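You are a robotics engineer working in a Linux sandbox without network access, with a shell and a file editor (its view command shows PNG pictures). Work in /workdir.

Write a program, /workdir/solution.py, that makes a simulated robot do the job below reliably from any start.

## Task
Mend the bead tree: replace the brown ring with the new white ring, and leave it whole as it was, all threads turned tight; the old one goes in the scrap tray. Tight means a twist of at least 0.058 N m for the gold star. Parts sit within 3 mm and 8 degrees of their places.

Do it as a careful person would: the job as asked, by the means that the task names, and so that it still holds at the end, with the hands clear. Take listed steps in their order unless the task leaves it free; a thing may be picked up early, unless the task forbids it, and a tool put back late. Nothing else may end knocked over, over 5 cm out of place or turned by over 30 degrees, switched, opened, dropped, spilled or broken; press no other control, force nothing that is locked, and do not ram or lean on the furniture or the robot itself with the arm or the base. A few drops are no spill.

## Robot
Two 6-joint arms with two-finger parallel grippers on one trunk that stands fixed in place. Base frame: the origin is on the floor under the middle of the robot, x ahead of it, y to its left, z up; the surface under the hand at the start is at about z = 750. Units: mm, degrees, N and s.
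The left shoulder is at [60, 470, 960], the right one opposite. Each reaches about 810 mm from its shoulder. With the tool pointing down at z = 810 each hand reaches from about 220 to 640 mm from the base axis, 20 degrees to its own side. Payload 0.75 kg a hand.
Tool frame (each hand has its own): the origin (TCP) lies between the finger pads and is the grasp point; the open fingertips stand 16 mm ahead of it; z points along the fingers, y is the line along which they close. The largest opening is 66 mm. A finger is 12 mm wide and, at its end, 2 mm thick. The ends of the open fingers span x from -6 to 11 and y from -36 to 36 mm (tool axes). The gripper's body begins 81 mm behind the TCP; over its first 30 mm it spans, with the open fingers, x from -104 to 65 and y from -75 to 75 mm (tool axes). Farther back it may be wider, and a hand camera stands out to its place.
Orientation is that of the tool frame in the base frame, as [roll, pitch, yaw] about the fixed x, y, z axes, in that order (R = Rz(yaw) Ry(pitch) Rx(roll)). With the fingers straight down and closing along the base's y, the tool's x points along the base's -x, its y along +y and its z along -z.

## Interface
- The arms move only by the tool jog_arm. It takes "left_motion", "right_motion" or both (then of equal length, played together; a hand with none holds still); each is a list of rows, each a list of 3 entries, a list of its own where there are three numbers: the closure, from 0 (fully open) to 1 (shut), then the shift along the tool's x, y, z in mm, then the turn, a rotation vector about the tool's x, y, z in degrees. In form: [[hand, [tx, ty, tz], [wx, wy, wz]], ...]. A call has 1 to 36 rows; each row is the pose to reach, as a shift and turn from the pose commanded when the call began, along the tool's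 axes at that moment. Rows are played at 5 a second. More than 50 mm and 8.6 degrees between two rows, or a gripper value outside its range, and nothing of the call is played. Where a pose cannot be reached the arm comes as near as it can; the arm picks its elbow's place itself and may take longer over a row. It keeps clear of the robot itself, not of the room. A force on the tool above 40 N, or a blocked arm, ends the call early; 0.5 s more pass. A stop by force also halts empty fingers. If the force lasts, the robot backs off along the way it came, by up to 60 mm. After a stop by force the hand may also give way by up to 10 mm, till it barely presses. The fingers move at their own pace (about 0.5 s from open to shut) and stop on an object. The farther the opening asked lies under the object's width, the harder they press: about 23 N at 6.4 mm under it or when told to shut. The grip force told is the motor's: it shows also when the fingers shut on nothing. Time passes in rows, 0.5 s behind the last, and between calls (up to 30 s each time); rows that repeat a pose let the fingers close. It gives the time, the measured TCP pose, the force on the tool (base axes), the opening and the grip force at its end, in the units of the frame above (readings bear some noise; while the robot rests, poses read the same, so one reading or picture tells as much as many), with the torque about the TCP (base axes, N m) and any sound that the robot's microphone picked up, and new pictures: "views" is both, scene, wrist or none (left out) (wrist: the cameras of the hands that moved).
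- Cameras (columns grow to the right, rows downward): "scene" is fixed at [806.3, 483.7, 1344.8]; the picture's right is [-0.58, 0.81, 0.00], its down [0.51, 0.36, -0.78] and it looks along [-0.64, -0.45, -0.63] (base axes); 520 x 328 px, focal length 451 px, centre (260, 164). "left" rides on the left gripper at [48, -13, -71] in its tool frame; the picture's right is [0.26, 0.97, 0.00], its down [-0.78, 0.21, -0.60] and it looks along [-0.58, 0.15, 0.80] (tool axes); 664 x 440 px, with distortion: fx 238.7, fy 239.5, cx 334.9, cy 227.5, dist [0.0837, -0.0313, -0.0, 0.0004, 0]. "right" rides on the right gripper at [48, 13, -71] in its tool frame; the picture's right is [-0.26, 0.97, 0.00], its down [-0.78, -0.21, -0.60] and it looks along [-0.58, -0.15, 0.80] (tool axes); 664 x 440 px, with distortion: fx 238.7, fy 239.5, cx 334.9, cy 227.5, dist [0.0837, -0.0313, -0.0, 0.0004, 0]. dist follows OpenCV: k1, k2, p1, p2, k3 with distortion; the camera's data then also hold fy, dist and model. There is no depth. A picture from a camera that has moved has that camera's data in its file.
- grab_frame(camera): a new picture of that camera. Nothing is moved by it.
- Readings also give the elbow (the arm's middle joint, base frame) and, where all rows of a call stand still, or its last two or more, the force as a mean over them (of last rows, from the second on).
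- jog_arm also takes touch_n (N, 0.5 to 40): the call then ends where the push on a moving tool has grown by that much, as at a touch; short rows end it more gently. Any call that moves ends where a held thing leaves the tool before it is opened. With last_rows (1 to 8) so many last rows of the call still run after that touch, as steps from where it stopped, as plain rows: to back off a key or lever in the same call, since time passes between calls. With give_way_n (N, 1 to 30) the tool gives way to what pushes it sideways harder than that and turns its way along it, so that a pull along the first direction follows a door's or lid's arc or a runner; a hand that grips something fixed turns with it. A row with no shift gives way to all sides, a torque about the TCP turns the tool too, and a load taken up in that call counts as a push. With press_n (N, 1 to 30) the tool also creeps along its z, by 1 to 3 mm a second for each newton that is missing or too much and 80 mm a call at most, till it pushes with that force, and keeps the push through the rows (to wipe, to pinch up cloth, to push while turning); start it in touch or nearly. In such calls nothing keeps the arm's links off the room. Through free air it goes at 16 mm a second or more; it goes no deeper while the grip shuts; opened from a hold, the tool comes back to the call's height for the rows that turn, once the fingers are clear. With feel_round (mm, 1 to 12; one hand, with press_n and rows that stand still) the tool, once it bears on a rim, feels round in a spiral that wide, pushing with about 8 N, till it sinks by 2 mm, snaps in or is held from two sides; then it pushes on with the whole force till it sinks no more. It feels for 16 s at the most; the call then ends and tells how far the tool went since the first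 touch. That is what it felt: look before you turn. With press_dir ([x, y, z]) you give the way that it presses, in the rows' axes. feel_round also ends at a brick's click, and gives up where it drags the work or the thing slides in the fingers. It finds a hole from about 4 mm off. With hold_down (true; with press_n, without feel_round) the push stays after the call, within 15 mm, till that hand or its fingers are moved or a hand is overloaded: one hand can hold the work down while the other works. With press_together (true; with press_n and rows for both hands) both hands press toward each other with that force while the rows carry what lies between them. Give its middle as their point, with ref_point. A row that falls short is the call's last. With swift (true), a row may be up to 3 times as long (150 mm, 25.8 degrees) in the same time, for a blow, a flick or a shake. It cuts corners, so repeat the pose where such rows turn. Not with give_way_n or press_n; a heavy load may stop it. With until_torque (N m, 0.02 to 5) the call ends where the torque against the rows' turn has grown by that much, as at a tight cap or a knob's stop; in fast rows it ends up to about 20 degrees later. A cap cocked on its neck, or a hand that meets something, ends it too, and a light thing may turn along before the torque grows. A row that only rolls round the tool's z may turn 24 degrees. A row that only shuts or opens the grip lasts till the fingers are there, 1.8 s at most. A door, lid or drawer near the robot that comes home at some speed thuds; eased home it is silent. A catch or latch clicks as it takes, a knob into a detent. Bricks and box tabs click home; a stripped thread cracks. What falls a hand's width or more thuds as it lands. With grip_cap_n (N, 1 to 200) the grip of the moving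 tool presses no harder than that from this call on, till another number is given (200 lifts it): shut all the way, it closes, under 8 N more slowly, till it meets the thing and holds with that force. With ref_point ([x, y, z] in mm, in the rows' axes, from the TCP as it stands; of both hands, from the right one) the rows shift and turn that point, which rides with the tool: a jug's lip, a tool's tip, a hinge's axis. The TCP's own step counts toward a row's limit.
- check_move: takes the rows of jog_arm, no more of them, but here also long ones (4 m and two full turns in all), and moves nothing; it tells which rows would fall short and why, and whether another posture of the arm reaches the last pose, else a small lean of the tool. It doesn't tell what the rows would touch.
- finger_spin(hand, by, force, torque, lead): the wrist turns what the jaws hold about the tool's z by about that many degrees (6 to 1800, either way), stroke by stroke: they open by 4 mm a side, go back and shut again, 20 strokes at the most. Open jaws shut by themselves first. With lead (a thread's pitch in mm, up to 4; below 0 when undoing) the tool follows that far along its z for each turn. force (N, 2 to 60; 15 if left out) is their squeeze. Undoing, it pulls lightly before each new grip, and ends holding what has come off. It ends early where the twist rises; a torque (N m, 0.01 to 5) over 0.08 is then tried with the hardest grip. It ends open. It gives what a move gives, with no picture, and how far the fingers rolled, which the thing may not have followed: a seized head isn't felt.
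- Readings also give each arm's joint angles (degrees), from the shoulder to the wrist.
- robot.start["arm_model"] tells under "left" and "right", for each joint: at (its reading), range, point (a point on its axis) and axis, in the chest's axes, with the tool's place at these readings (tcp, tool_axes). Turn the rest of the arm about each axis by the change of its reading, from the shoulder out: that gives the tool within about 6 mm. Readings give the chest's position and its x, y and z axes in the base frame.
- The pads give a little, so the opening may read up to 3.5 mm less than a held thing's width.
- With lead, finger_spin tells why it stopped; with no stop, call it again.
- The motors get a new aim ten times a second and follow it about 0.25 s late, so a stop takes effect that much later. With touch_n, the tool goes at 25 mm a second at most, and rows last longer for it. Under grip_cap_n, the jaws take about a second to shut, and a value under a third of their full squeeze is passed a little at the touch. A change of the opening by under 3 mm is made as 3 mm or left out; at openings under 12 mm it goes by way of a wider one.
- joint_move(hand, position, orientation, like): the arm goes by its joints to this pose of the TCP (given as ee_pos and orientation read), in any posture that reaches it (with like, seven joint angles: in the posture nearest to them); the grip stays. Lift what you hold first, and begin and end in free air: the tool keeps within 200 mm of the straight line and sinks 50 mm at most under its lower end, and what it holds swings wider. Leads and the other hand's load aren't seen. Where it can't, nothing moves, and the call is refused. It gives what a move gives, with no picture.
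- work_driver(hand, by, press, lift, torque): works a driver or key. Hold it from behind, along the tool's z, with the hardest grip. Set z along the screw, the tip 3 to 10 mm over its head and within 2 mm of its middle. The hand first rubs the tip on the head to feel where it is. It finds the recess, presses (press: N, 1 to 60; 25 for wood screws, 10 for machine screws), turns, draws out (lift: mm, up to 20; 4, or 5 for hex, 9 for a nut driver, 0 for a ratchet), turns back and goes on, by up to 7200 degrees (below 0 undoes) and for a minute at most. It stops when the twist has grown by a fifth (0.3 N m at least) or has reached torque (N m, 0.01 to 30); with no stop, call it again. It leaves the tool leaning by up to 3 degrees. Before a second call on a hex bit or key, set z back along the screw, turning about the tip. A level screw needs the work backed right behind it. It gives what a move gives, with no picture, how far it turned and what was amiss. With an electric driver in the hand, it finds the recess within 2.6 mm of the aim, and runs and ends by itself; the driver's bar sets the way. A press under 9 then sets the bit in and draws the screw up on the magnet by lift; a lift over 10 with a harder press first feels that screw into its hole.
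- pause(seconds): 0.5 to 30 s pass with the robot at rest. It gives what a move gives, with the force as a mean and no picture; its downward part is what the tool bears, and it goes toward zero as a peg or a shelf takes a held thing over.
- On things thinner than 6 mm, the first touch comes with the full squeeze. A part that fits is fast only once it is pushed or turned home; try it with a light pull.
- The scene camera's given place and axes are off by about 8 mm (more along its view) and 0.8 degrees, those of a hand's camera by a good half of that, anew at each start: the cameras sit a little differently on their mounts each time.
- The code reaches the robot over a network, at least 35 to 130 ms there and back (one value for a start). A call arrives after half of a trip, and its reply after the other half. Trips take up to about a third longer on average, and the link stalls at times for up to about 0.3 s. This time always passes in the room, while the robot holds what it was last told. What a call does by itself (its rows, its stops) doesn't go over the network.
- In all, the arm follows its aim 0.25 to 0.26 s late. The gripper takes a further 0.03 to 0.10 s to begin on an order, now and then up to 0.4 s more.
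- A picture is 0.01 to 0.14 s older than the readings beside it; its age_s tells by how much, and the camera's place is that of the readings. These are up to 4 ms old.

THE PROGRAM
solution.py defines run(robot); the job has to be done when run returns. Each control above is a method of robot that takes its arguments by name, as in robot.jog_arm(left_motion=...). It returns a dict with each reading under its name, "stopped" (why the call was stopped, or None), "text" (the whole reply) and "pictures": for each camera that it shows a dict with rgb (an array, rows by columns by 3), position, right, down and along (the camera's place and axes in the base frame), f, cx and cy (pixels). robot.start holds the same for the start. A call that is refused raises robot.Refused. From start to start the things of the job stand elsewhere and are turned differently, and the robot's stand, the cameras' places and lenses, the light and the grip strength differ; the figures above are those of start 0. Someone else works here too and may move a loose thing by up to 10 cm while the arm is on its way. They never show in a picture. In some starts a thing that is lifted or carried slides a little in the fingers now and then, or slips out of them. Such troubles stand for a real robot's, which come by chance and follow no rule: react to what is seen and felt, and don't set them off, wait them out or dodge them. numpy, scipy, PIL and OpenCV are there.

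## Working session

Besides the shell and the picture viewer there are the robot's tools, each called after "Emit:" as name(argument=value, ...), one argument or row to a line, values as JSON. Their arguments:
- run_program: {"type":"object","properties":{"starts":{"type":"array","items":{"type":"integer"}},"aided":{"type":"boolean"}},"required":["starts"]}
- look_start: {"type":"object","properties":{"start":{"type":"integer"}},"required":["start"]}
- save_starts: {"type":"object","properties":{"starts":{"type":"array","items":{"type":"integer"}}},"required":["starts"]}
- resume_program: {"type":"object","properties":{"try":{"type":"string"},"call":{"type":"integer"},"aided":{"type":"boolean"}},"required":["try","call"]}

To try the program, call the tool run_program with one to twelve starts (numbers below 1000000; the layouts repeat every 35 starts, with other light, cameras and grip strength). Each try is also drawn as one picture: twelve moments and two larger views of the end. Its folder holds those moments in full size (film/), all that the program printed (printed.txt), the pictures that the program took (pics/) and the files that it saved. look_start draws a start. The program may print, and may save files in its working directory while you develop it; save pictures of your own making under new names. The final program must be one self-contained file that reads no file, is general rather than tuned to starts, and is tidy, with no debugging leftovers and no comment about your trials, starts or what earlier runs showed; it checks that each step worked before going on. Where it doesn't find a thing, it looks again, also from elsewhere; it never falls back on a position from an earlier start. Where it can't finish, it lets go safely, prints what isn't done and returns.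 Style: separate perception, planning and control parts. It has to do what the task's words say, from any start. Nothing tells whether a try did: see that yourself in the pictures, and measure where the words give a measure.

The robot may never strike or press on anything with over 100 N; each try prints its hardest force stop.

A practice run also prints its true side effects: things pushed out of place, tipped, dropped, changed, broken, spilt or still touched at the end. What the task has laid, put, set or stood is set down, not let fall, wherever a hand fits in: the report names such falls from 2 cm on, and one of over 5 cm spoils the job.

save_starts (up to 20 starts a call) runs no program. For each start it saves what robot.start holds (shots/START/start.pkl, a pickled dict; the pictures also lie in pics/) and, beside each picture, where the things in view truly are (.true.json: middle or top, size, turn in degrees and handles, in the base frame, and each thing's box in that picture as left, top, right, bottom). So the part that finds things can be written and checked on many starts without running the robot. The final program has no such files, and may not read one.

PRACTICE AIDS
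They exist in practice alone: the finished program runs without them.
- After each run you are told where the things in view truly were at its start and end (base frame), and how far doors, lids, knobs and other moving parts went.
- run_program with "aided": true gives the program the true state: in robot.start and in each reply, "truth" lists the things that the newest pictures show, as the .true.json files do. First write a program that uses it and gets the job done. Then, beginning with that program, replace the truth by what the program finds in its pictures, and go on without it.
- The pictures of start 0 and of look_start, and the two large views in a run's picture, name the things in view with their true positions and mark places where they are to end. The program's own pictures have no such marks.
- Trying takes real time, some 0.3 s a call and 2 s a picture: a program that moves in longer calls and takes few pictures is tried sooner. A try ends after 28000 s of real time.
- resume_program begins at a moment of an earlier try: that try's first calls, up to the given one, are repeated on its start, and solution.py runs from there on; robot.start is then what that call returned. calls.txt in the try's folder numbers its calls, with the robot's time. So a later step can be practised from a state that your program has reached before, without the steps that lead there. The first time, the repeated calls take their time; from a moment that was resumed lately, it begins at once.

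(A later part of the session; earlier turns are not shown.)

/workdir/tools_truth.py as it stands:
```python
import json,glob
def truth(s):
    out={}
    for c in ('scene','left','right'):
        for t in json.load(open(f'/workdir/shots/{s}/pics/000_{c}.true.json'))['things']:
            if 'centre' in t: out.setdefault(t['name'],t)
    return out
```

View /workdir/pics/m.png

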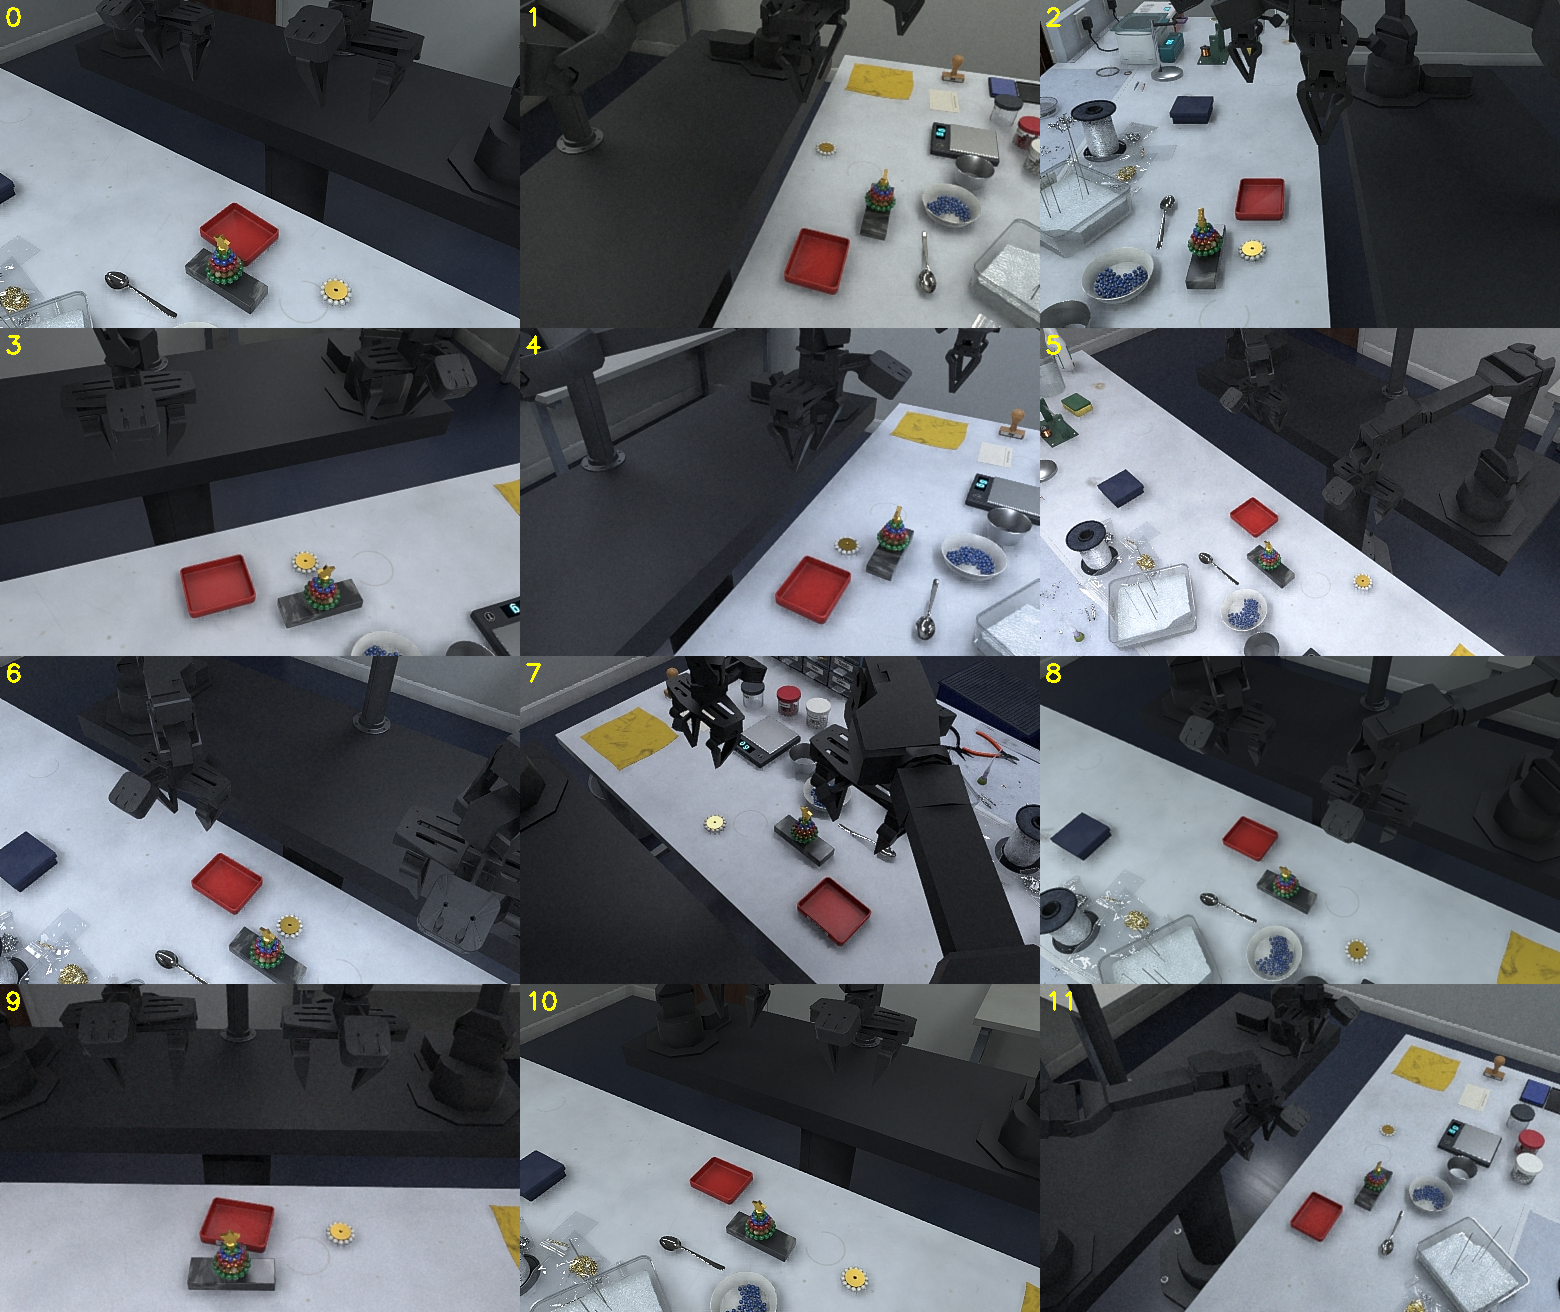

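```bash
cd /workdir; python3 -c "
from tools_truth import *
import pickle
names=set()
for s in range(35):
    t=truth(s); names|=set(t)
    p=t['black marble plinth']; w=t.get('white ring'); tr=t.get('scrap tray')
    print(s,p['centre'][:2],p['yaw'],'white',w and (w['centre'][:2],w['yaw']),'tray',tr and (tr['centre'][:2],tr['yaw']), 'brown z',t['brown ring']['centre'][2], 'star yaw',t['gold star']['yaw'])
print(names)
t=truth(1)
for k,v in t.items(): print(k,v['centre'],v.get('size'),v.get('yaw'))
"
python3 -c "
import pickle,numpy as np,cv2,json
ims=[]
for s in [0,1,2,3,4,6,9,15,17,19,20,16]:
    d=pickle.load(open(f'shots/{s}/start.pkl','rb'))
    im=d['pictures']['scene']['rgb'][:,:,::-1].copy()
    t=[t for t in json.load(open(f'shots/{s}/pics/000_scene.true.json'))['things'] if t['name']=='red bead ring'][0]
    b=t['box']; cx=(b[0]+b[2])//2; cy=(b[1]+b[3])//2
    im=cv2.copyMakeBorder(im,50,50,50,50,0)
    c=cv2.resize(im[cy+10:cy+90,cx+10:cx+90],None,fx=5,fy=5,interpolation=cv2.INTER_CUBIC)
    ims.append(c)
cv2.imwrite('pics/m.png',np.vstack([np.hstack(ims[i:i+4]) for i in range(0,12,4)]))
"
```

```text
0 [490.0, 170.0] -90.0 white ([407.0, 318.0], 30.0) tray ([402.0, 128.0], -95.0) brown z 797.0 star yaw -90.0
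1 [390.0, 70.0] -90.0 white ([250.0, 236.0], 118.0) tray ([310.0, -80.0], -90.0) brown z 797.0 star yaw -90.0
2 [440.0, 20.0] -90.0 white ([366.0, 3.0], 121.0) tray ([360.0, -130.0], -90.0) brown z 797.0 star yaw -90.0
3 [490.0, 170.0] -90.0 white ([405.0, 178.0], 151.0) tray ([410.0, 20.0], -90.0) brown z 797.0 star yaw -90.0
4 [390.0, 120.0] -90.0 white ([314.0, 98.0], 72.0) tray ([310.0, -30.0], -90.0) brown z 797.0 star yaw -90.0
5 [540.0, 170.0] -90.0 white ([411.0, 365.0], 93.0) tray ([460.0, 20.0], -90.0) brown z 797.0 star yaw -90.0
6 [390.0, 120.0] -90.0 white ([314.0, 116.0], 73.0) tray ([310.0, -30.0], -90.0) brown z 797.0 star yaw -90.0
7 [440.0, 20.0] -90.0 white ([340.0, 186.0], 141.0) tray ([360.0, -130.0], -90.0) brown z 797.0 star yaw -90.0
8 [440.0, 70.0] -90.0 white ([481.0, 258.0], -79.0) tray ([360.0, -80.0], -90.0) brown z 797.0 star yaw -90.0
9 [440.0, 20.0] -90.0 white ([354.0, 195.0], -108.0) tray ([343.0, 24.0], 79.0) brown z 797.0 star yaw -90.0
10 [490.0, 70.0] -90.0 white ([481.0, 258.0], -86.0) tray ([410.0, -80.0], -90.0) brown z 797.0 star yaw -90.0
11 [540.0, 120.0] -90.0 white ([484.0, 328.0], 60.0) tray ([460.0, -30.0], -90.0) brown z 797.0 star yaw -90.0
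12 [390.0, 70.0] -90.0 white ([269.0, 155.0], 70.0) tray ([310.0, -80.0], -90.0) brown z 797.0 star yaw -90.0
13 [540.0, 120.0] -90.0 white ([406.0, 185.0], 133.0) tray ([460.0, -30.0], -90.0) brown z 797.0 star yaw -90.0
14 [440.0, 70.0] -90.0 white ([359.0, 129.0], -3.0) tray ([360.0, -80.0], -90.0) brown z 797.0 star yaw -90.0
15 [440.0, 20.0] -90.0 white ([371.0, 129.0], 152.0) tray ([360.0, -130.0], -90.0) brown z 797.0 star yaw -90.0
16 [440.0, 20.0] -90.0 white ([405.0, 215.0], -153.0) tray ([360.0, -130.0], -90.0) brown z 797.0 star yaw -90.0
17 [390.0, 20.0] -90.0 white ([405.0, 157.0], -101.0) tray ([310.0, -130.0], -90.0) brown z 797.0 star yaw -90.0
18 [390.0, 20.0] -90.0 white ([273.0, 118.0], -18.0) tray ([310.0, -130.0], -90.0) brown z 797.0 star yaw -90.0
19 [340.0, 120.0] -90.0 white ([233.0, 151.0], -165.0) tray ([260.0, -30.0], -90.0) brown z 797.0 star yaw -90.0
20 [490.0, 70.0] -90.0 white ([397.0, 172.0], -37.0) tray ([410.0, -80.0], -90.0) brown z 797.0 star yaw -90.0
21 [390.0, 70.0] -90.0 white ([306.0, 257.0], 76.0) tray ([310.0, -80.0], -90.0) brown z 797.0 star yaw -90.0
22 [490.0, 170.0] -90.0 white ([516.0, 322.0], 162.0) tray ([410.0, 20.0], -90.0) brown z 797.0 star yaw -90.0
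23 [440.0, 20.0] -90.0 white ([444.0, 116.0], -24.0) tray ([360.0, -130.0], -90.0) brown z 797.0 star yaw -90.0
24 [440.0, 20.0] -90.0 white ([353.0, 124.0], 51.0) tray ([360.0, -130.0], -90.0) brown z 797.0 star yaw -90.0
25 [440.0, 170.0] -90.0 white ([358.0, 341.0], -70.0) tray ([360.0, 20.0], -90.0) brown z 797.0 star yaw -90.0
26 [440.0, 70.0] -90.0 white ([324.0, 250.0], 78.0) tray ([360.0, -80.0], -90.0) brown z 797.0 star yaw -90.0
27 [390.0, 20.0] -90.0 white ([300.0, 23.0], 60.0) tray ([310.0, -130.0], -90.0) brown z 797.0 star yaw -90.0
28 [340.0, 70.0] -90.0 white ([254.0, 105.0], 133.0) tray ([260.0, -80.0], -90.0) brown z 797.0 star yaw -90.0
29 [390.0, 70.0] -90.0 white ([243.0, 219.0], 25.0) tray ([310.0, -80.0], -90.0) brown z 797.0 star yaw -90.0
30 [390.0, 20.0] -90.0 white ([395.0, 198.0], -174.0) tray ([281.0, 43.0], 99.0) brown z 797.0 star yaw -90.0
31 [440.0, 120.0] -90.0 white ([317.0, 260.0], 24.0) tray ([360.0, -30.0], -90.0) brown z 797.0 star yaw -90.0
32 [440.0, 170.0] -90.0 white ([306.0, 277.0], -158.0) tray ([343.0, 153.0], 178.0) brown z 797.0 star yaw -90.0
33 [390.0, 70.0] -90.0 white ([292.0, 71.0], 67.0) tray ([310.0, -80.0], -90.0) brown z 797.0 star yaw -90.0
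34 [440.0, -30.0] -90.0 white ([416.0, 88.0], 37.0) tray ([360.0, -180.0], -90.0) brown z 797.0 star yaw -90.0
{'blue bead ring', 'white pearl pot lid', 'bead spoon', 'brown ring', 'pearl stringing needle', 'display board', 'big-eye needle', 'big zip bag with gold chain', 'tare key', 'red bead ring', 'bead sorting dish', 'gold star', 'small green bead ring', 'large green bead ring', 'steel weighing cup', 'black marble plinth', 'gram scale', 'white ring', 'zip bag with silver chain', 'scrap tray', 'long upholstery needle', 'zip bag with fine gold chain'}
large green bead ring [390.0, 70.0, 788.0] [57.0, 57.0, 9.0] -90.0
white ring [250.0, 236.0, 754.0] [49.0, 49.0, 9.0] 118.0
red bead ring [390.0, 70.0, 806.0] [41.0, 41.0, 9.0] -90.0
blue bead ring [390.0, 70.0, 815.0] [33.0, 33.0, 9.0] -90.0
small green bead ring [390.0, 70.0, 824.0] [26.0, 26.0, 9.0] -90.0
gold star [390.0, 70.0, 845.0] [29.0, 14.0, 33.0] -90.0
brown ring [390.0, 70.0, 797.0] [49.0, 49.0, 9.0] -90.0
tare key [494.0, 309.0, 768.0] None None
scrap tray [310.0, -80.0, 760.0] [110.0, 90.0, 20.0] -90.0
black marble plinth [390.0, 70.0, 793.0] [130.0, 46.0, 86.0] -90.0
steel weighing cup [560.0, 225.0, 770.0] [76.0, 74.0, 41.0] -90.0
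bead sorting dish [520.0, 120.0, 763.0] [108.0, 105.0, 25.0] -90.0
gram scale [548.0, 350.0, 761.0] [120.0, 145.0, 23.0] -90.0
bead spoon [485.0, -20.0, 757.0] [140.0, 29.0, 14.0] -85.0
big-eye needle [634.0, -67.0, 860.0] [3.0, 4.0, 184.0] -120.0
```

View /workdir/pics/m.png

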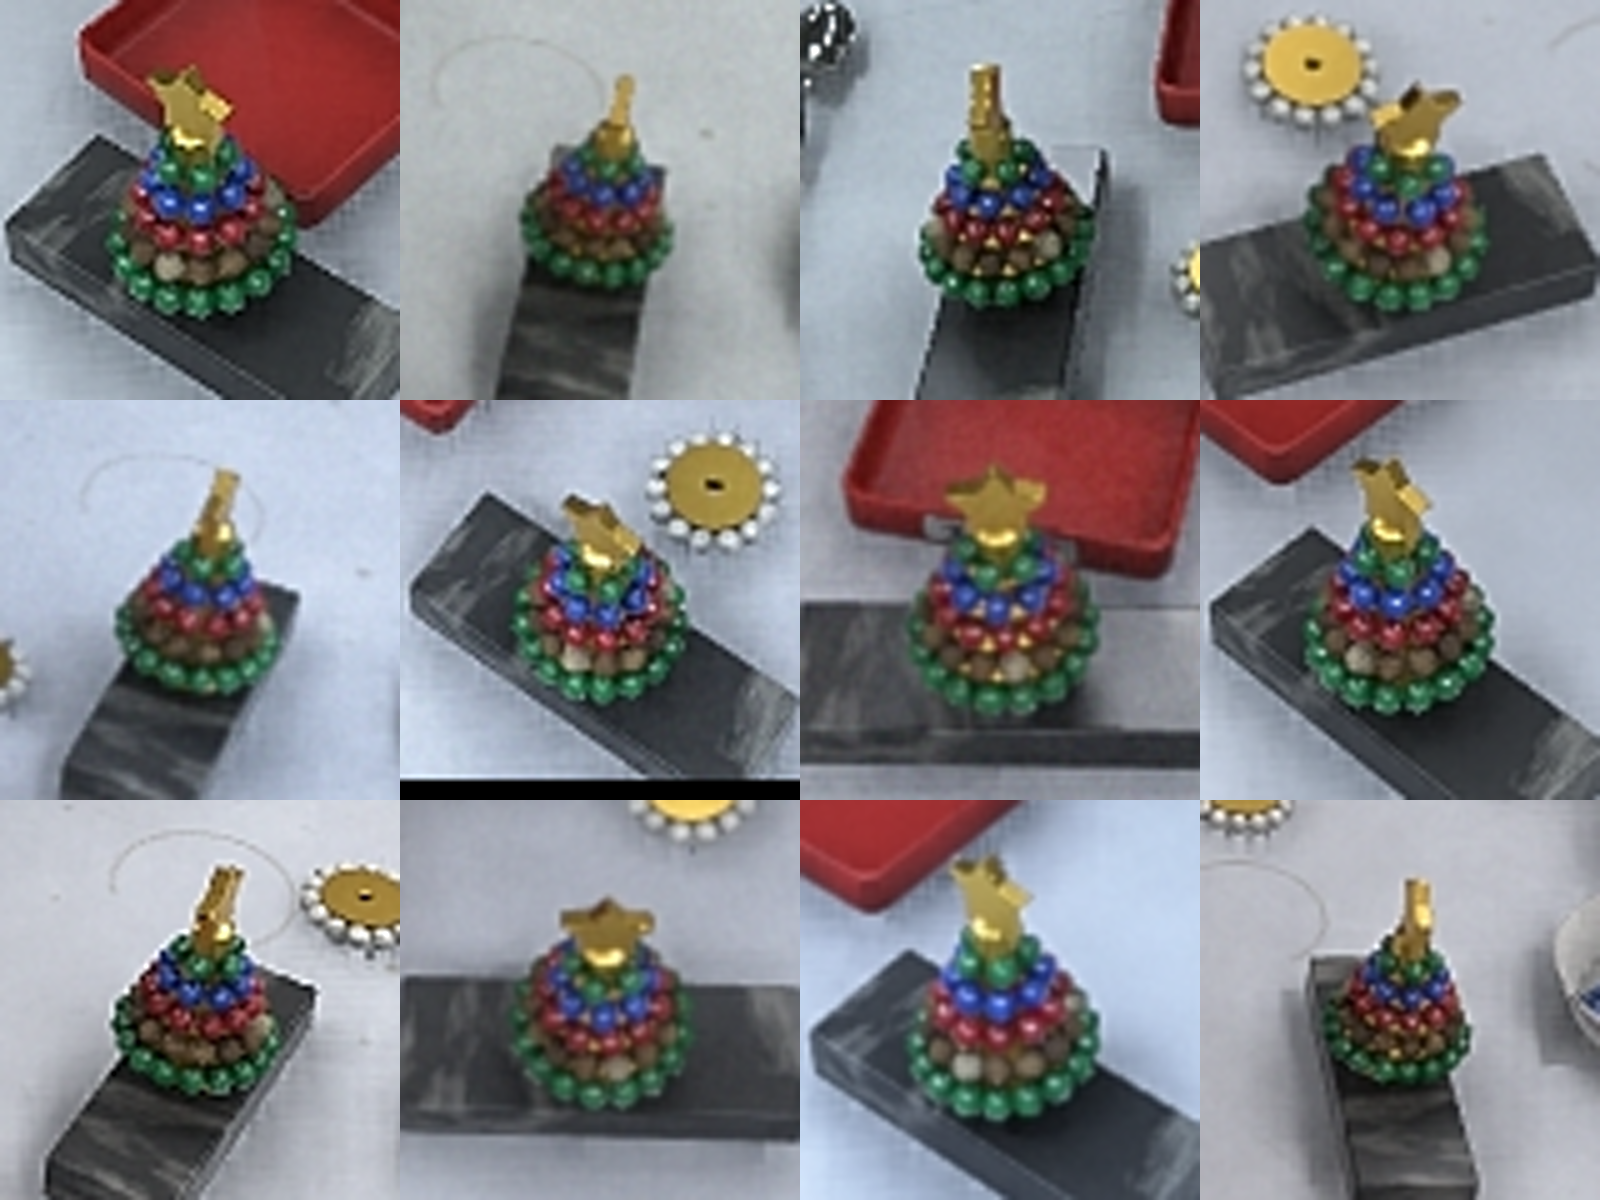

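```bash
mkdir -p /workdir/dev; cd /workdir; cat > dev/base.py <<'E'
import pickle, time
import numpy as np
from scipy.spatial.transform import Rotation as Rot
np.set_printoptions(precision=2, suppress=True, linewidth=160)
DOWN = np.diag([-1., 1., -1.])
def Rz(a): return Rot.from_euler('z', a, degrees=True).as_matrix()
LOG = []
class Arm:
    def __init__(s, robot, side):
        s.r, s.side = robot, side
        s.take(robot.start); s.grip = 0.0
    def take(s, rep):
        s.rep = rep
        if s.side + '_ee_pos' in rep:
            s.p = np.array(rep[s.side + '_ee_pos'], float)
            s.R = Rot.from_euler('xyz', rep[s.side + '_orientation'], degrees=True).as_matrix()
        return rep
    def show(s, tag=''):
        r = s.rep; k = s.side + '_'
        print(tag, 't', r['time_s'], 'p', s.p, 'rv', Rot.from_matrix(s.R @ DOWN.T).as_rotvec(degrees=True), 'F', r[k+'ft_force'], 'T', r[k+'wrist_torque'], 'w', r[k+'width'], 'g', r[k+'grip_force'], 'stop', r['stopped'])
    def jog(s, rows, **kw):
        return s.take(s.r.jog_arm(**{s.side + '_motion': rows}, **kw))
    def rel(s, dp, dR=None, grip=None, step=25., astep=7., hold=0, **kw):
        if grip is not None: s.grip = grip
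        t = s.R.T @ np.array(dp, float)
        w = np.zeros(3) if dR is None else s.R.T @ Rot.from_matrix(dR).as_rotvec(degrees=True)
        n = int(max(1, np.ceil(np.linalg.norm(t) / step), np.ceil(np.linalg.norm(w) / astep)))
        rows = [[s.grip, (t * i / n).tolist(), (w * i / n).tolist()] for i in range(1, n + 1)]
        rows += [rows[-1]] * hold
        return s.jog(rows, **kw)
    def goto(s, p, R, it=2, **kw):
        for i in range(it):
            s.rel(np.array(p) - s.p, R @ s.R.T, **kw)
    def snap(s, tag, cam=None):
        rep = s.r.grab_frame(camera=cam or s.side)
        LOG.append(dict(tag=tag, pic=rep['pictures'][cam or s.side], state={k: v for k, v in s.rep.items() if k != 'pictures'}, truth=rep.get('truth'), side=s.side))
        return rep
def save():
    pickle.dump(LOG, open('log.pkl', 'wb'))
def thing(rep, name):
    tr = rep['truth']
    if isinstance(tr, dict): tr = tr.get('things', tr)
    for t in tr:
        if t['name'] == name and 'centre' in t: return t
E
cat > dev/e1.py <<'E'
def run(robot):
    a = Arm(robot, 'left')
    print(type(robot.start['truth']), str(robot.start['truth'])[:300])
    T = np.array(thing(robot.start, 'gold star')['centre'])
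    W = np.array(thing(robot.start, 'white ring')['centre'])
    a.show('start')
    a.goto([W[0]+60, W[1], 900], DOWN, it=1); a.show('a')
    a.goto([W[0]+60, W[1], 900], DOWN, it=1); a.show('a')
    rep = a.snap('far'); print(rep['text']); print(rep.keys())
    a.goto([W[0]+60, W[1]+100, 800], DOWN); a.show('b')
    for g in (0, .25, .5, .75, .9, 1.):
        a.rel([0, 0, 0], grip=g, hold=3); a.show('g'); a.snap('grip%.2f' % g)
    a.rel([0, 0, 0], grip=0, hold=3)
    for z in (840, 800):
        a.goto([W[0], W[1], z], DOWN); a.show('w'); a.snap('white%d' % z)
    a.goto([W[0], W[1], 920], DOWN, it=1)
    for dx, z in ((40, 940), (0, 910), (30, 900), (0, 890), (-30, 890)):
        a.goto([T[0]+dx, T[1], z], DOWN); a.show('t'); a.snap('tree%d_%d' % (dx, z))
    for yaw in (45, 90, -45, -90):
        a.goto([T[0], T[1], 895], Rz(yaw) @ DOWN); a.show('y'); print(a.rep['left_joint angles']); a.snap('yaw%d' % yaw)
    a.goto([T[0], T[1], 900], DOWN)
    for d in ([1,0,0],)*5 + ([-1,0,0],)*6 + ([0,1,0],)*5 + ([0,-1,0],)*6 + ([0,0,1],)*5 + ([0,0,-1],)*8:
        a.rel(d); a.show(str(d))
    print(a.rep['text'])
    save()
E
cat dev/base.py dev/e1.py > solution.py
```

```text
(no output)
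```

Emit:
run_program(
  starts=[1],
  aided=true,
)

```text
start 1: the program ran to its end; ended at 77 s after 89 calls; force stops 0; side effects: none; picture: runs/004_start1/film.png
truly, at the start (base frame, mm): large green bead ring middle [390.0, 70.0, 788.0], turned -90.0 degrees; white ring middle [250.0, 236.0, 754.0], turned 118.0 degrees; red bead ring middle [390.0, 70.0, 806.0], turned -90.0 degrees; blue bead ring middle [390.0, 70.0, 815.0], turned -90.0 degrees; small green bead ring middle [390.0, 70.0, 824.0], turned -90.0 degrees; gold star middle [390.0, 70.0, 845.0], turned -90.0 degrees; brown ring middle [390.0, 70.0, 797.0], turned -90.0 degrees; scrap tray top [310.0, -80.0, 754.0], turned -90.0 degrees; tare key middle [494.0, 309.0, 768.0], slid to -0.0 (shut 0.0, open 2.0); scrap tray middle [310.0, -80.0, 760.0], turned -90.0 degrees; black marble plinth middle [390.0, 70.0, 793.0], turned -90.0 degrees; steel weighing cup middle [560.0, 225.0, 770.0], turned -90.0 degrees; bead sorting dish middle [520.0, 120.0, 763.0], turned -90.0 degrees; gram scale middle [548.0, 350.0, 761.0], turned -90.0 degrees; bead spoon middle [485.0, -20.0, 757.0], turned -85.0 degrees; big-eye needle middle [634.0, -67.0, 860.0], turned -120.0 degrees
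truly, at the end (base frame, mm): large green bead ring middle [390.0, 70.0, 788.0], turned -90.0 degrees; white ring middle [250.0, 236.0, 754.0], turned 118.0 degrees; red bead ring middle [390.0, 70.0, 806.0], turned -90.0 degrees; blue bead ring middle [390.0, 70.0, 815.0], turned -90.0 degrees; small green bead ring middle [390.0, 70.0, 824.0], turned -90.0 degrees; gold star middle [390.0, 70.0, 845.0], turned -90.0 degrees; brown ring middle [390.0, 70.0, 797.0], turned -90.0 degrees; scrap tray top [310.0, -80.0, 754.0], turned -90.0 degrees; black marble plinth middle [390.0, 70.0, 793.0], turned -90.0 degrees; bead sorting dish middle [520.0, 120.0, 763.0], turned -90.0 degrees; bead spoon middle [485.0, -20.0, 757.0], turned -85.0 degrees; scrap tray middle [310.0, -80.0, 760.0], turned -90.0 degrees; steel weighing cup middle [560.0, 225.0, 770.0], turned -90.0 degrees; big-eye needle middle [634.0, -67.0, 860.0], turned -120.0 degrees; pearl stringing needle middle [642.0, -61.0, 831.0], turned -120.0 degrees; short darning needle middle [666.0, -15.0, 817.0], turned -120.0 degrees
truly, parts that move: tare key slides from 0 (shut) to 2 (open) mm: -0 at the start, -0 to -0 on the way, -0 at the end
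ne
[0, -1, 0] t 66.9 p [389.4  69.1 906.5] rv [-0.6 -0.6  0.2] F [-4.0, 7.3, -2.9] T [-0.05, -0.12, -0.12] w 65.5 g 0.1 stop None
[0, 0, 1] t 67.6 p [389.7  68.8 907.4] rv [-0.6 -0.6  0.2] F [-3.8, 6.3, -2.5] T [-0.09, -0.14, -0.14] w 65.5 g 0.1 stop None
[0, 0, 1] t 68.5 p [389.6  69.  908. ] rv [-0.5 -0.5  0.2] F [-4.5, 6.4, -2.1] T [-0.05, -0.09, -0.1] w 65.5 g 0.1 stop None
[0, 0, 1] t 69.2 p [389.3  68.7 909. ] rv [-0.5 -0.5  0.2] F [-4.4, 6.5, -3.0] T [-0.1, -0.11, -0.12] w 65.5 g 0.0 stop None
[0, 0, 1] t 70.0 p [389.1  68.9 909.2] rv [-0.5 -0.5  0.2] F [-4.2, 4.8, -3.5] T [-0.07, -0.13, -0.1] w 65.5 g 0.1 stop None
[0, 0, 1] t 70.7 p [388.8  69.1 909.3] rv [-0.4 -0.4  0.2] F [-2.2, 4.5, -4.7] T [-0.11, -0.1, -0.1] w 65.5 g 0.1 stop None
[0, 0, -1] t 71.5 p [388.8  69.  909.5] rv [-0.4 -0.4  0.2] F [-1.2, 2.5, -2.4] T [0.05, 0.04, -0.12] w 65.5 g 0.0 stop None
[0, 0, -1] t 72.2 p [389.2  68.8 909.7] rv [-0.5 -0.5  0.2] F [-3.3, 4.9, -1.9] T [0.15, 0.07, -0.15] w 65.5 g 0.1 stop None
[0, 0, -1] t 73.0 p [389.4  68.5 909.9] rv [-0.5 -0.5  0.2] F [-3.2, 5.8, -2.6] T [0.12, 0.09, -0.15] w 65.5 g 0.1 stop None
[0, 0, -1] t 73.7 p [389.7  67.9 909.9] rv [-0.7 -0.7  0.2] F [0.4, 0.6, -0.2] T [0.13, 0.09, -0.11] w 65.5 g 0.1 stop None
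[0, 0, -1] t 74.5 p [390.1  67.4 910. ] rv [-0.9  -0.8   0.19] F [2.0, -0.5, 0.8] T [0.15, 0.1, -0.11] w 65.5 g 0.1 stop None
[0, 0, -1] t 75.2 p [390.2  66.9 909.9] rv [-0.9  -0.8   0.19] F [-0.3, 1.8, 0.5] T [0.15, 0.08, -0.1] w 65.5 g 0.0 stop None
[0, 0, -1] t 76.0 p [390.7  66.2 909.8] rv [-1.1  -1.    0.19] F [4.4, -5.1, 2.0] T [0.14, 0.07, -0.1] w 65.5 g 0.0 stop None
[0, 0, -1] t 76.7 p [390.5  66.1 908.4] rv [-1.1  -1.    0.19] F [4.3, -4.4, 2.2] T [0.1, 0.06, -0.15] w 65.5 g 0.0 stop None
time_s: 76.7
left_ee_pos: [390.5, 66.1, 908.4]
left_orientation: [-178.9, 1.0, -179.8]
left_ft_force: [4.3, -4.4, 2.2]
left_wrist_torque: [0.1, 0.06, -0.15]
left_width: 65.5
left_grip_force: 0.0
left_joint angles: [50.7, 35.5, 0.0, 66.3, 0.0, 76.7, 50.8]
left_elbow: [200.9, 298.0, 1170.1]
right_ee_pos: [280.5, -67.4, 1087.8]
right_orientation: [-178.9, -0.8, -179.8]
right_ft_force: [-0.2, 0.4, 0.0]
right_wrist_torque: [-0.01, 0.04, 0.0]
right_width: 65.9
right_grip_force: 0.0
right_joint angles: [61.2, 23.4, 0.0, 52.0, 0.2, 106.0, 61.0]
right_elbow: [144.0, -318.2, 1211.8]
left joints allow a turn about the tool's z of: [220.0, -120.0]
chest position: [0.0, 0.1, 959.9]
chest axes: [[1.0, 0.0, 0.0], [0.0, 1.0, 0.0], [0.0, 0.0, 1.0]]
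```

```bash
cd /workdir; ls runs/004_start1 runs/004_start1/*/ | head -70 | tr '\n' ' '; cat runs/004_start1/printed.txt | cut -c1-220 | head -75
```

```text
runs/004_start1: calls.txt film film.png log.pkl pics printed.txt solution.py  runs/004_start1/film/: 00_0s.png 01_5s.png 02_16s.png 03_22s.png 04_27s.png 05_38s.png 06_44s.png 07_55s.png 08_60s.png 09_65s.png 10_76s.png 11_77s.png  runs/004_start1/pics/: 000_left.json 000_left.png 000_right.json 000_right.png 000_scene.json 000_scene.png 003_left.json 003_left.png 008_left.json 008_left.png 010_left.json 010_left.png 012_left.json 012_left.png 015_left.json 015_left.png 017_left.json 017_left.png 019_left.json 019_left.png 024_left.json 024_left.png 027_left.json 027_left.png 032_left.json 032_left.png 036_left.json 036_left.png 039_left.json 039_left.png 042_left.json 042_left.png 046_left.json 046_left.png 049_left.json 049_left.png 053_left.json 053_left.png 057_left.json 057_left.png 060_left.json 060_left.png <class 'list'> [{'name': 'large green bead ring', 'centre': [390.0, 70.0, 788.0], 'size': [57.0, 57.0, 9.0], 'yaw': -90.0, 'tilt': 0, 'foot_top_z': [784.0, 793.0]}, {'name': 'white ring', 'centre': [250.0, 236.0, 754.0],
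start t 0.0 p [ 371.3  248.5 1062.6] rv [ 0.7   0.9  -0.11] F [0.3, 0.2, 0.2] T [-0.03, -0.02, -0.01] w 65.9 g 0.0 stop None
a t 1.9 p [313.  236.  904.6] rv [-0.3 -0.5  0.2] F [1.0, 0.5, 3.7] T [0.05, 0.13, -0.09] w 65.9 g 0.0 stop None
a t 2.7 p [310.8 235.9 899.6] rv [ 0.  -0.1 -0. ] F [1.6, 0.3, 3.6] T [0.06, 0.11, -0.04] w 65.9 g 0.1 stop None
taken
dict_keys(['stopped', 'text', 'taken', 'truth', 'pictures'])
b t 5.2 p [307.5 336.7 798.3] rv [0.2 0.3 0.1] F [-5.4, -0.3, 2.3] T [-0.09, -0.1, 0.16] w 65.9 g 0.0 stop None
g t 6.6 p [307.7 337.  798.1] rv [ 0.2  0.3 -0. ] F [-4.4, 0.5, 1.8] T [-0.1, -0.11, 0.13] w 65.9 g 0.0 stop None
g t 8.2 p [307.8 337.1 797.9] rv [0.2 0.3 0.1] F [-2.4, 0.2, 3.5] T [0.07, 0.17, 0.14] w 50.0 g 0.0 stop None
g t 9.8 p [307.9 337.1 797.9] rv [0.2 0.3 0.1] F [-3.2, 0.2, 1.4] T [-0.05, -0.07, 0.14] w 32.9 g 0.1 stop None
g t 11.4 p [308.  337.2 797.9] rv [0.2 0.3 0.1] F [-2.5, 0.3, 1.2] T [-0.07, -0.05, 0.19] w 15.9 g 0.1 stop None
g t 13.2 p [308.2 337.2 798.1] rv [0.2 0.3 0.1] F [-2.2, 0.4, 1.4] T [-0.08, -0.05, 0.11] w 5.9 g 0.1 stop None
g t 14.6 p [308.2 337.3 798.1] rv [0.2 0.3 0.1] F [-2.7, -0.8, 1.5] T [-0.04, -0.07, 0.15] w 0.0 g 25.6 stop None
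w t 18.7 p [251.5 236.6 839.8] rv [0. 0. 0.] F [1.1, -0.1, -5.4] T [0.12, 0.02, -0.18] w 65.5 g 0.1 stop None
w t 20.4 p [249.5 234.7 800. ] rv [-0.3 -0.2  0.4] F [1.3, -0.1, 4.4] T [0.1, 0.05, -0.03] w 65.5 g 0.0 stop None
t t 25.5 p [431.3  67.6 943.6] rv [-0.3 -0.4 -0.3] F [-0.7, 0.0, 3.6] T [0.03, 0.16, 0.0] w 65.5 g 0.0 stop None
t t 27.5 p [389.1  69.9 909.1] rv [-0.1 -0.   0.1] F [8.9, -10.8, -1.5] T [-0.11, -0.01, -0.13] w 65.5 g 0.0 stop None
t t 29.2 p [418.4  67.8 900.5] rv [ 0.  -0.  -0.4] F [-11.1, 12.1, -1.4] T [0.05, -0.07, 0.14] w 65.5 g 0.0 stop None
t t 31.0 p [390.4  70.1 890.5] rv [-0.2 -0.3 -0. ] F [10.6, -12.2, -0.7] T [-0.01, 0.04, -0.1] w 65.5 g 0.1 stop None
t t 32.7 p [360.1  70.5 890.4] rv [-0.  -0.1 -0.1] F [10.5, -12.2, -1.5] T [0.17, 0.05, -0.1] w 65.5 g 0.1 stop None
y t 35.5 p [390.3  70.  895.7] rv [-0.04  0.09 45.4 ] F [-9.4, 11.0, -0.3] T [-0.09, -0.13, 0.03] w 65.5 g 0.2 stop None
[50.4, 36.7, 0.0, 66.7, 0.2, 76.6, 95.7]
y t 38.2 p [390.6  69.9 891.6] rv [ 0.31  0.16 90.2 ] F [6.8, -7.2, 0.8] T [0.16, 0.05, -0.16] w 65.5 g 0.0 stop None
[50.4, 37.2, 0.0, 66.6, 0.2, 76.4, 140.5]
y t 43.6 p [389.4  71.1 890.2] rv [  0.24   0.57 -44.9 ] F [2.2, -3.2, -5.3] T [-0.11, -0.01, 0.14] w 65.5 g 0.0 stop None
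[50.4, 37.1, 0.0, 67.0, 0.1, 76.5, 5.4]
y t 46.3 p [390.7  70.5 896.1] rv [  0.08  -0.08 -90.2 ] F [2.1, -3.0, -3.7] T [-0.12, -0.06, 0.05] w 65.5 g 0.1 stop None
[50.4, 36.6, 0.0, 66.8, -0.1, 76.6, -39.8]
[1, 0, 0] t 51.2 p [390.4  70.3 899.2] rv [ 0.  -0.1  0.2] F [1.7, -2.3, -4.8] T [0.02, -0.09, -0.13] w 65.5 g 0.1 stop None
[1, 0, 0] t 52.0 p [390.6  69.8 900.1] rv [ 0.  -0.2  0.2] F [-0.6, 0.9, -3.6] T [-0.04, -0.17, -0.07] w 65.5 g 0.0 stop None
[1, 0, 0] t 52.7 p [391.2  69.1 901.3] rv [-0.2 -0.3  0.2] F [-2.0, 2.4, -4.8] T [-0.03, -0.14, -0.02] w 65.5 g 0.0 stop None
[1, 0, 0] t 53.5 p [392.1  67.8 904.3] rv [-0.4 -0.4  0.2] F [-3.0, 4.0, -4.0] T [-0.06, -0.11, 0.01] w 65.5 g 0.0 stop None
[1, 0, 0] t 54.2 p [392.6  67.2 906.3] rv [-0.5 -0.6  0.2] F [-5.9, 5.4, -3.3] T [-0.07, -0.16, 0.05] w 65.5 g 0.0 stop None
[-1, 0, 0] t 55.0 p [392.7  67.1 906.4] rv [-0.5 -0.6  0.2] F [1.8, -2.4, -1.8] T [0.13, -0.01, 0.07] w 65.5 g 0.1 stop None
[-1, 0, 0] t 55.7 p [393.   66.7 906.4] rv [-0.7 -0.7  0.2] F [7.3, -7.7, 1.1] T [0.14, 0.08, -0.05] w 65.5 g 0.1 stop None
[-1, 0, 0] t 56.5 p [393.   66.7 906.4] rv [-0.7 -0.7  0.2] F [6.7, -8.3, 0.4] T [0.16, 0.1, -0.05] w 65.5 g 0.1 stop None
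[-1, 0, 0] t 57.2 p [392.6  67.3 904.6] rv [-0.5 -0.6  0.2] F [9.8, -10.8, -0.9] T [0.12, 0.05, -0.13] w 65.5 g 0.0 stop None
[-1, 0, 0] t 57.9 p [392.5  67.3 904.6] rv [-0.5 -0.6  0.2] F [8.9, -10.5, -0.8] T [0.12, 0.05, -0.13] w 65.5 g 0.0 stop None
[-1, 0, 0] t 58.7 p [391.1  68.7 902.1] rv [-0.3 -0.4  0.2] F [12.3, -12.3, -0.6] T [0.14, 0.09, -0.12] w 65.5 g 0.0 stop None
[0, 1, 0] t 59.4 p [391.   68.7 902.2] rv [-0.3 -0.4  0.2] F [11.8, -13.1, -0.7] T [0.12, 0.04, -0.11] w 65.5 g 0.0 stop None
[0, 1, 0] t 60.2 p [390.1  69.7 902.2] rv [-0.3 -0.4  0.2] F [10.5, -11.9, -1.5] T [0.15, 0.05, -0.07] w 65.5 g 0.2 stop None
[0, 1, 0] t 60.9 p [389.7  70.2 901.7] rv [-0.3 -0.4  0.2] F [10.9, -13.1, -0.7] T [0.16, 0.05, -0.05] w 65.5 g 0.1 stop None
[0, 1, 0] t 61.7 p [389.   71.  901.2] rv [-0.3 -0.4  0.2] F [9.9, -13.8, -1.1] T [0.12, 0.06, 0.04] w 65.5 g 0.0 stop None
[0, 1, 0] t 62.4 p [389.   71.  901.7] rv [-0.4 -0.4  0.2] F [10.9, -12.7, -1.1] T [0.11, 0.02, 0.03] w 65.5 g 0.2 stop None
[0, -1, 0] t 63.2 p [388.9  71.  901.6] rv [-0.4 -0.4  0.2] F [4.6, -5.8, -3.6] T [-0.06, -0.1, 0.0] w 65.5 g 0.1 stop None
[0, -1, 0] t 63.9 p [388.7  71.2 901.8] rv [-0.3 -0.3  0.2] F [2.4, -2.2, -2.5] T [-0.11, -0.1, -0.04] w 65.5 g 0.2 stop None
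[0, -1, 0] t 64.7 p [388.7  71.2 902. ] rv [-0.3 -0.4  0.2] F [-0.4, 0.5, -3.0] T [-0.04, -0.14, -0.11] w 65.5 g 0.1 stop None
[0, -1, 0] t 65.4 p [389.1  70.6 903.6] rv [-0.4 -0.4  0.2] F [-2.9, 4.2, -3.5] T [-0.08, -0.16, -0.11] w 65.5 g 0.0 stop None
[0, -1, 0] t 66.1 p [389.6  70.  905.6] rv [-0.5 -0.5  0.2] F [-4.3, 6.2, -2.6] T [-0.09, -0.12, -0.08] w 65.5 g 0.1 stop None
[0, -1, 0] t 66.9 p [389.4  69.1 906.5] rv [-0.6 -0.6  0.2] F [-4.0, 7.3, -2.9] T [-0.05, -0.12, -0.12] w 65.5 g 0.1 stop None
[0, 0, 1] t 67.6 p [389.7  68.8 907.4] rv [-0.6 -0.6  0.2] F [-3.8, 6.3, -2.5] T [-0.09, -0.14, -0.14] w 65.5 g 0.1 stop None
[0, 0, 1] t 68.5 p [389.6  69.  908. ] rv [-0.5 -0.5  0.2] F [-4.5, 6.4, -2.1] T [-0.05, -0.09, -0.1] w 65.5 g 0.1 stop None
[0, 0, 1] t 69.2 p [389.3  68.7 909. ] rv [-0.5 -0.5  0.2] F [-4.4, 6.5, -3.0] T [-0.1, -0.11, -0.12] w 65.5 g 0.0 stop None
[0, 0, 1] t 70.0 p [389.1  68.9 909.2] rv [-0.5 -0.5  0.2] F [-4.2, 4.8, -3.5] T [-0.07, -0.13, -0.1] w 65.5 g 0.1 stop None
[0, 0, 1] t 70.7 p [388.8  69.1 909.3] rv [-0.4 -0.4  0.2] F [-2.2, 4.5, -4.7] T [-0.11, -0.1, -0.1] w 65.5 g 0.1 stop None
[0, 0, -1] t 71.5 p [388.8  69.  909.5] rv [-0.4 -0.4  0.2] F [-1.2, 2.5, -2.4] T [0.05, 0.04, -0.12] w 65.5 g 0.0 stop None
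[0, 0, -1] t 72.2 p [389.2  68.8 909.7] rv [-0.5 -0.5  0.2] F [-3.3, 4.9, -1.9] T [0.15, 0.07, -0.15] w 65.5 g 0.1 stop None
[0, 0, -1] t 73.0 p [389.4  68.5 909.9] rv [-0.5 -0.5  0.2] F [-3.2, 5.8, -2.6] T [0.12, 0.09, -0.15] w 65.5 g 0.1 stop None
[0, 0, -1] t 73.7 p [389.7  67.9 909.9] rv [-0.7 -0.7  0.2] F [0.4, 0.6, -0.2] T [0.13, 0.09, -0.11] w 65.5 g 0.1 stop None
[0, 0, -1] t 74.5 p [390.1  67.4 910. ] rv [-0.9  -0.8   0.19] F [2.0, -0.5, 0.8] T [0.15, 0.1, -0.11] w 65.5 g 0.1 stop None
[0, 0, -1] t 75.2 p [390.2  66.9 909.9] rv [-0.9  -0.8   0.19] F [-0.3, 1.8, 0.5] T [0.15, 0.08, -0.1] w 65.5 g 0.0 stop None
[0, 0, -1] t 76.0 p [390.7  66.2 909.8] rv [-1.1  -1.    0.19] F [4.4, -5.1, 2.0] T [0.14, 0.07, -0.1] w 65.5 g 0.0 stop None
[0, 0, -1] t 76.7 p [390.5  66.1 908.4] rv [-1.1  -1.    0.19] F [4.3, -4.4, 2.2] T [0.1, 0.06, -0.15] w 65.5 g 0.0 stop None
time_s: 76.7
left_ee_pos: [390.5, 66.1, 908.4]
left_orientation: [-178.9, 1.0, -179.8]
left_ft_force: [4.3, -4.4, 2.2]
left_wrist_torque: [0.1, 0.06, -0.15]
left_width: 65.5
left_grip_force: 0.0
left_joint angles: [50.7, 35.5, 0.0, 66.3, 0.0, 76.7, 50.8]
left_elbow: [200.9, 298.0, 1170.1]
right_ee_pos: [280.5, -67.4, 1087.8]
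right_orientation: [-178.9, -0.8, -179.8]
right_ft_force: [-0.2, 0.4, 0.0]
```

```bash
cd /workdir; cat > dev/mont.py <<'E'
import pickle,sys,numpy as np,cv2
def montage(ims,cols,path='/workdir/pics/m.png',labels=None):
    ims=[np.ascontiguousarray(i[:,:,::-1]) for i in ims]
    if labels:
        for i,l in zip(ims,labels): cv2.putText(i,str(l),(4,16),0,0.5,(0,255,255),1)
    while len(ims)%cols: ims.append(np.zeros_like(ims[0]))
    cv2.imwrite(path,np.vstack([np.hstack(ims[i:i+cols]) for i in range(0,len(ims),cols)]))
E
python3 -c "
import sys; sys.path.insert(0,'dev')
from mont import *
L=pickle.load(open('runs/004_start1/log.pkl','rb'))
print([l['tag'] for l in L])
idx=[3,6,8,10,12,15]
montage([L[i]['pic']['rgb'] for i in idx],2,labels=[L[i]['tag'] for i in idx])
"
```

```text
['far', 'grip0.00', 'grip0.25', 'grip0.50', 'grip0.75', 'grip0.90', 'grip1.00', 'white840', 'white800', 'tree40_940', 'tree0_910', 'tree30_900', 'tree0_890', 'tree-30_890', 'yaw45', 'yaw90', 'yaw-45', 'yaw-90']
```

View /workdir/pics/m.png

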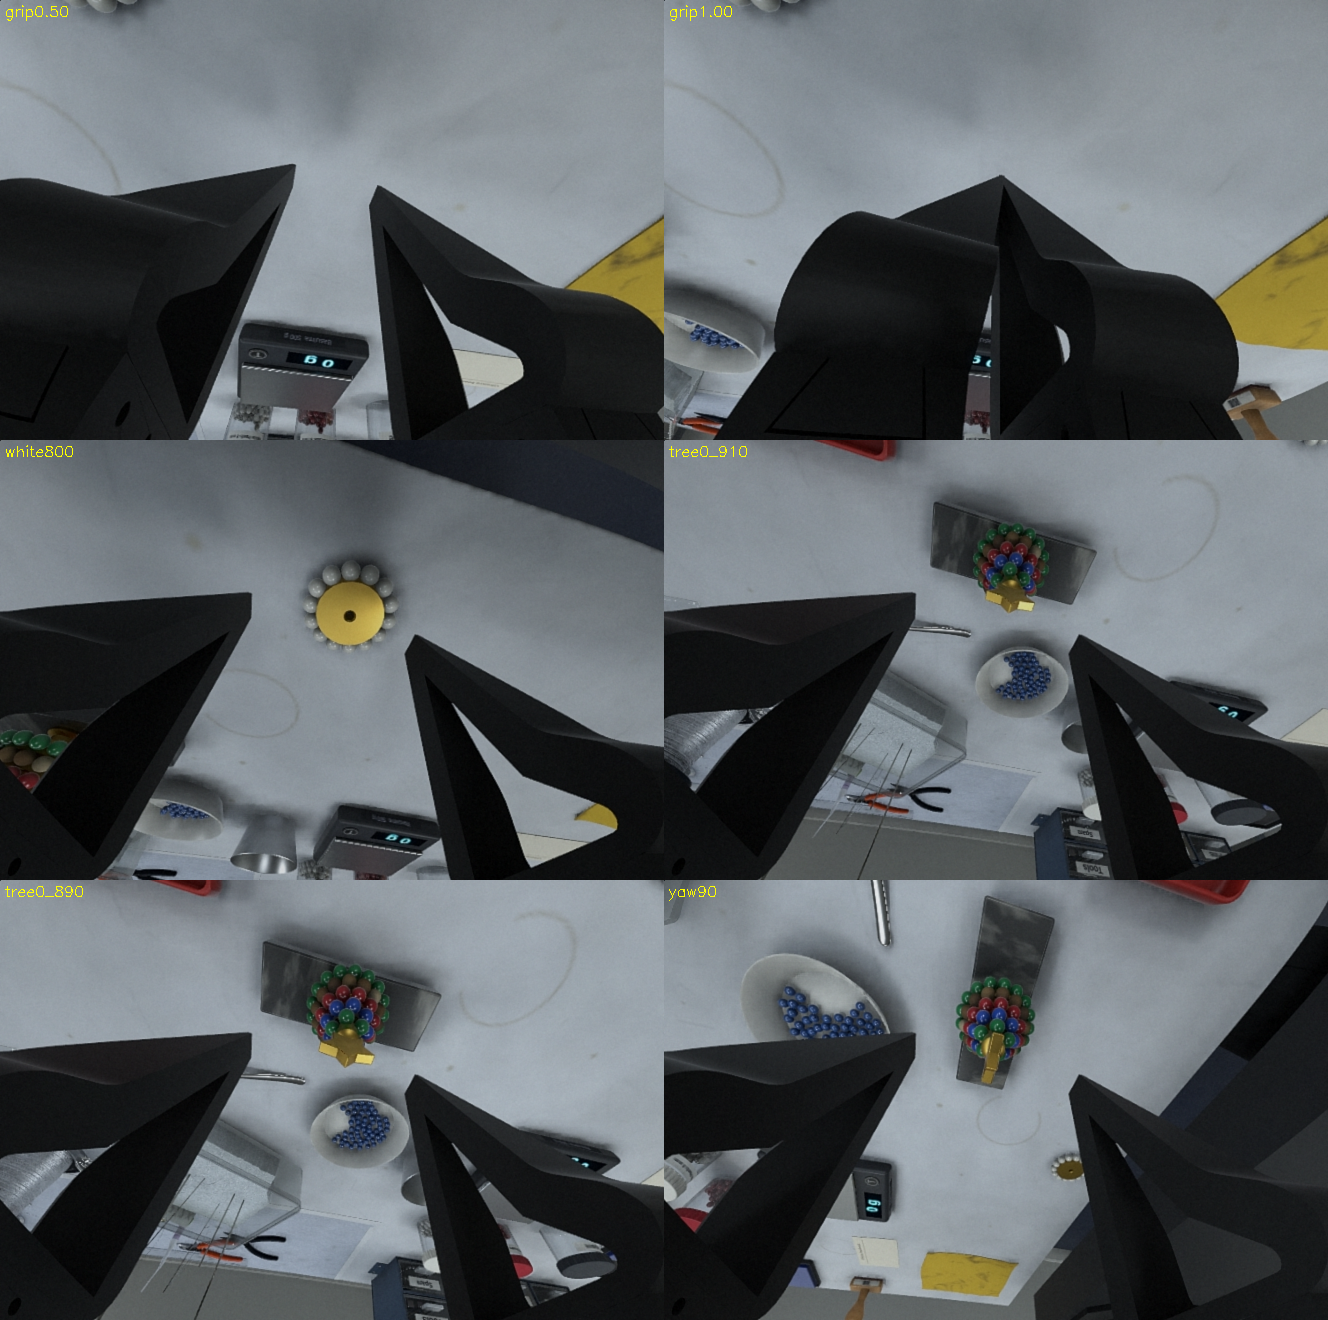

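```bash
cd /workdir; cat >> dev/mont.py <<'E'
def crop(im,cx,cy,w,h,k,gamma=1.0):
    im=cv2.copyMakeBorder(im,300,300,300,300,0)
    c=im[int(cy)+300-h//2:int(cy)+300+h//2,int(cx)+300-w//2:int(cx)+300+w//2]
    c=cv2.resize(c,None,fx=k,fy=k,interpolation=cv2.INTER_CUBIC)
    return (255*(c/255.)**gamma).astype(np.uint8)
E
python3 -c "
import sys; sys.path.insert(0,'dev')
from mont import *
L=pickle.load(open('runs/004_start1/log.pkl','rb'))
g=lambda i:L[i]['pic']['rgb']
montage([crop(g(8),350,165,120,120,5),crop(g(12),348,140,120,120,5,.7),crop(g(15),330,145,120,120,5,.7),crop(g(1),235,185,120,120,5,.4),crop(g(1),425,225,120,120,5,.4),crop(g(5),335,215,120,120,5,.4)],3)
"
```

```text
(no output)
```

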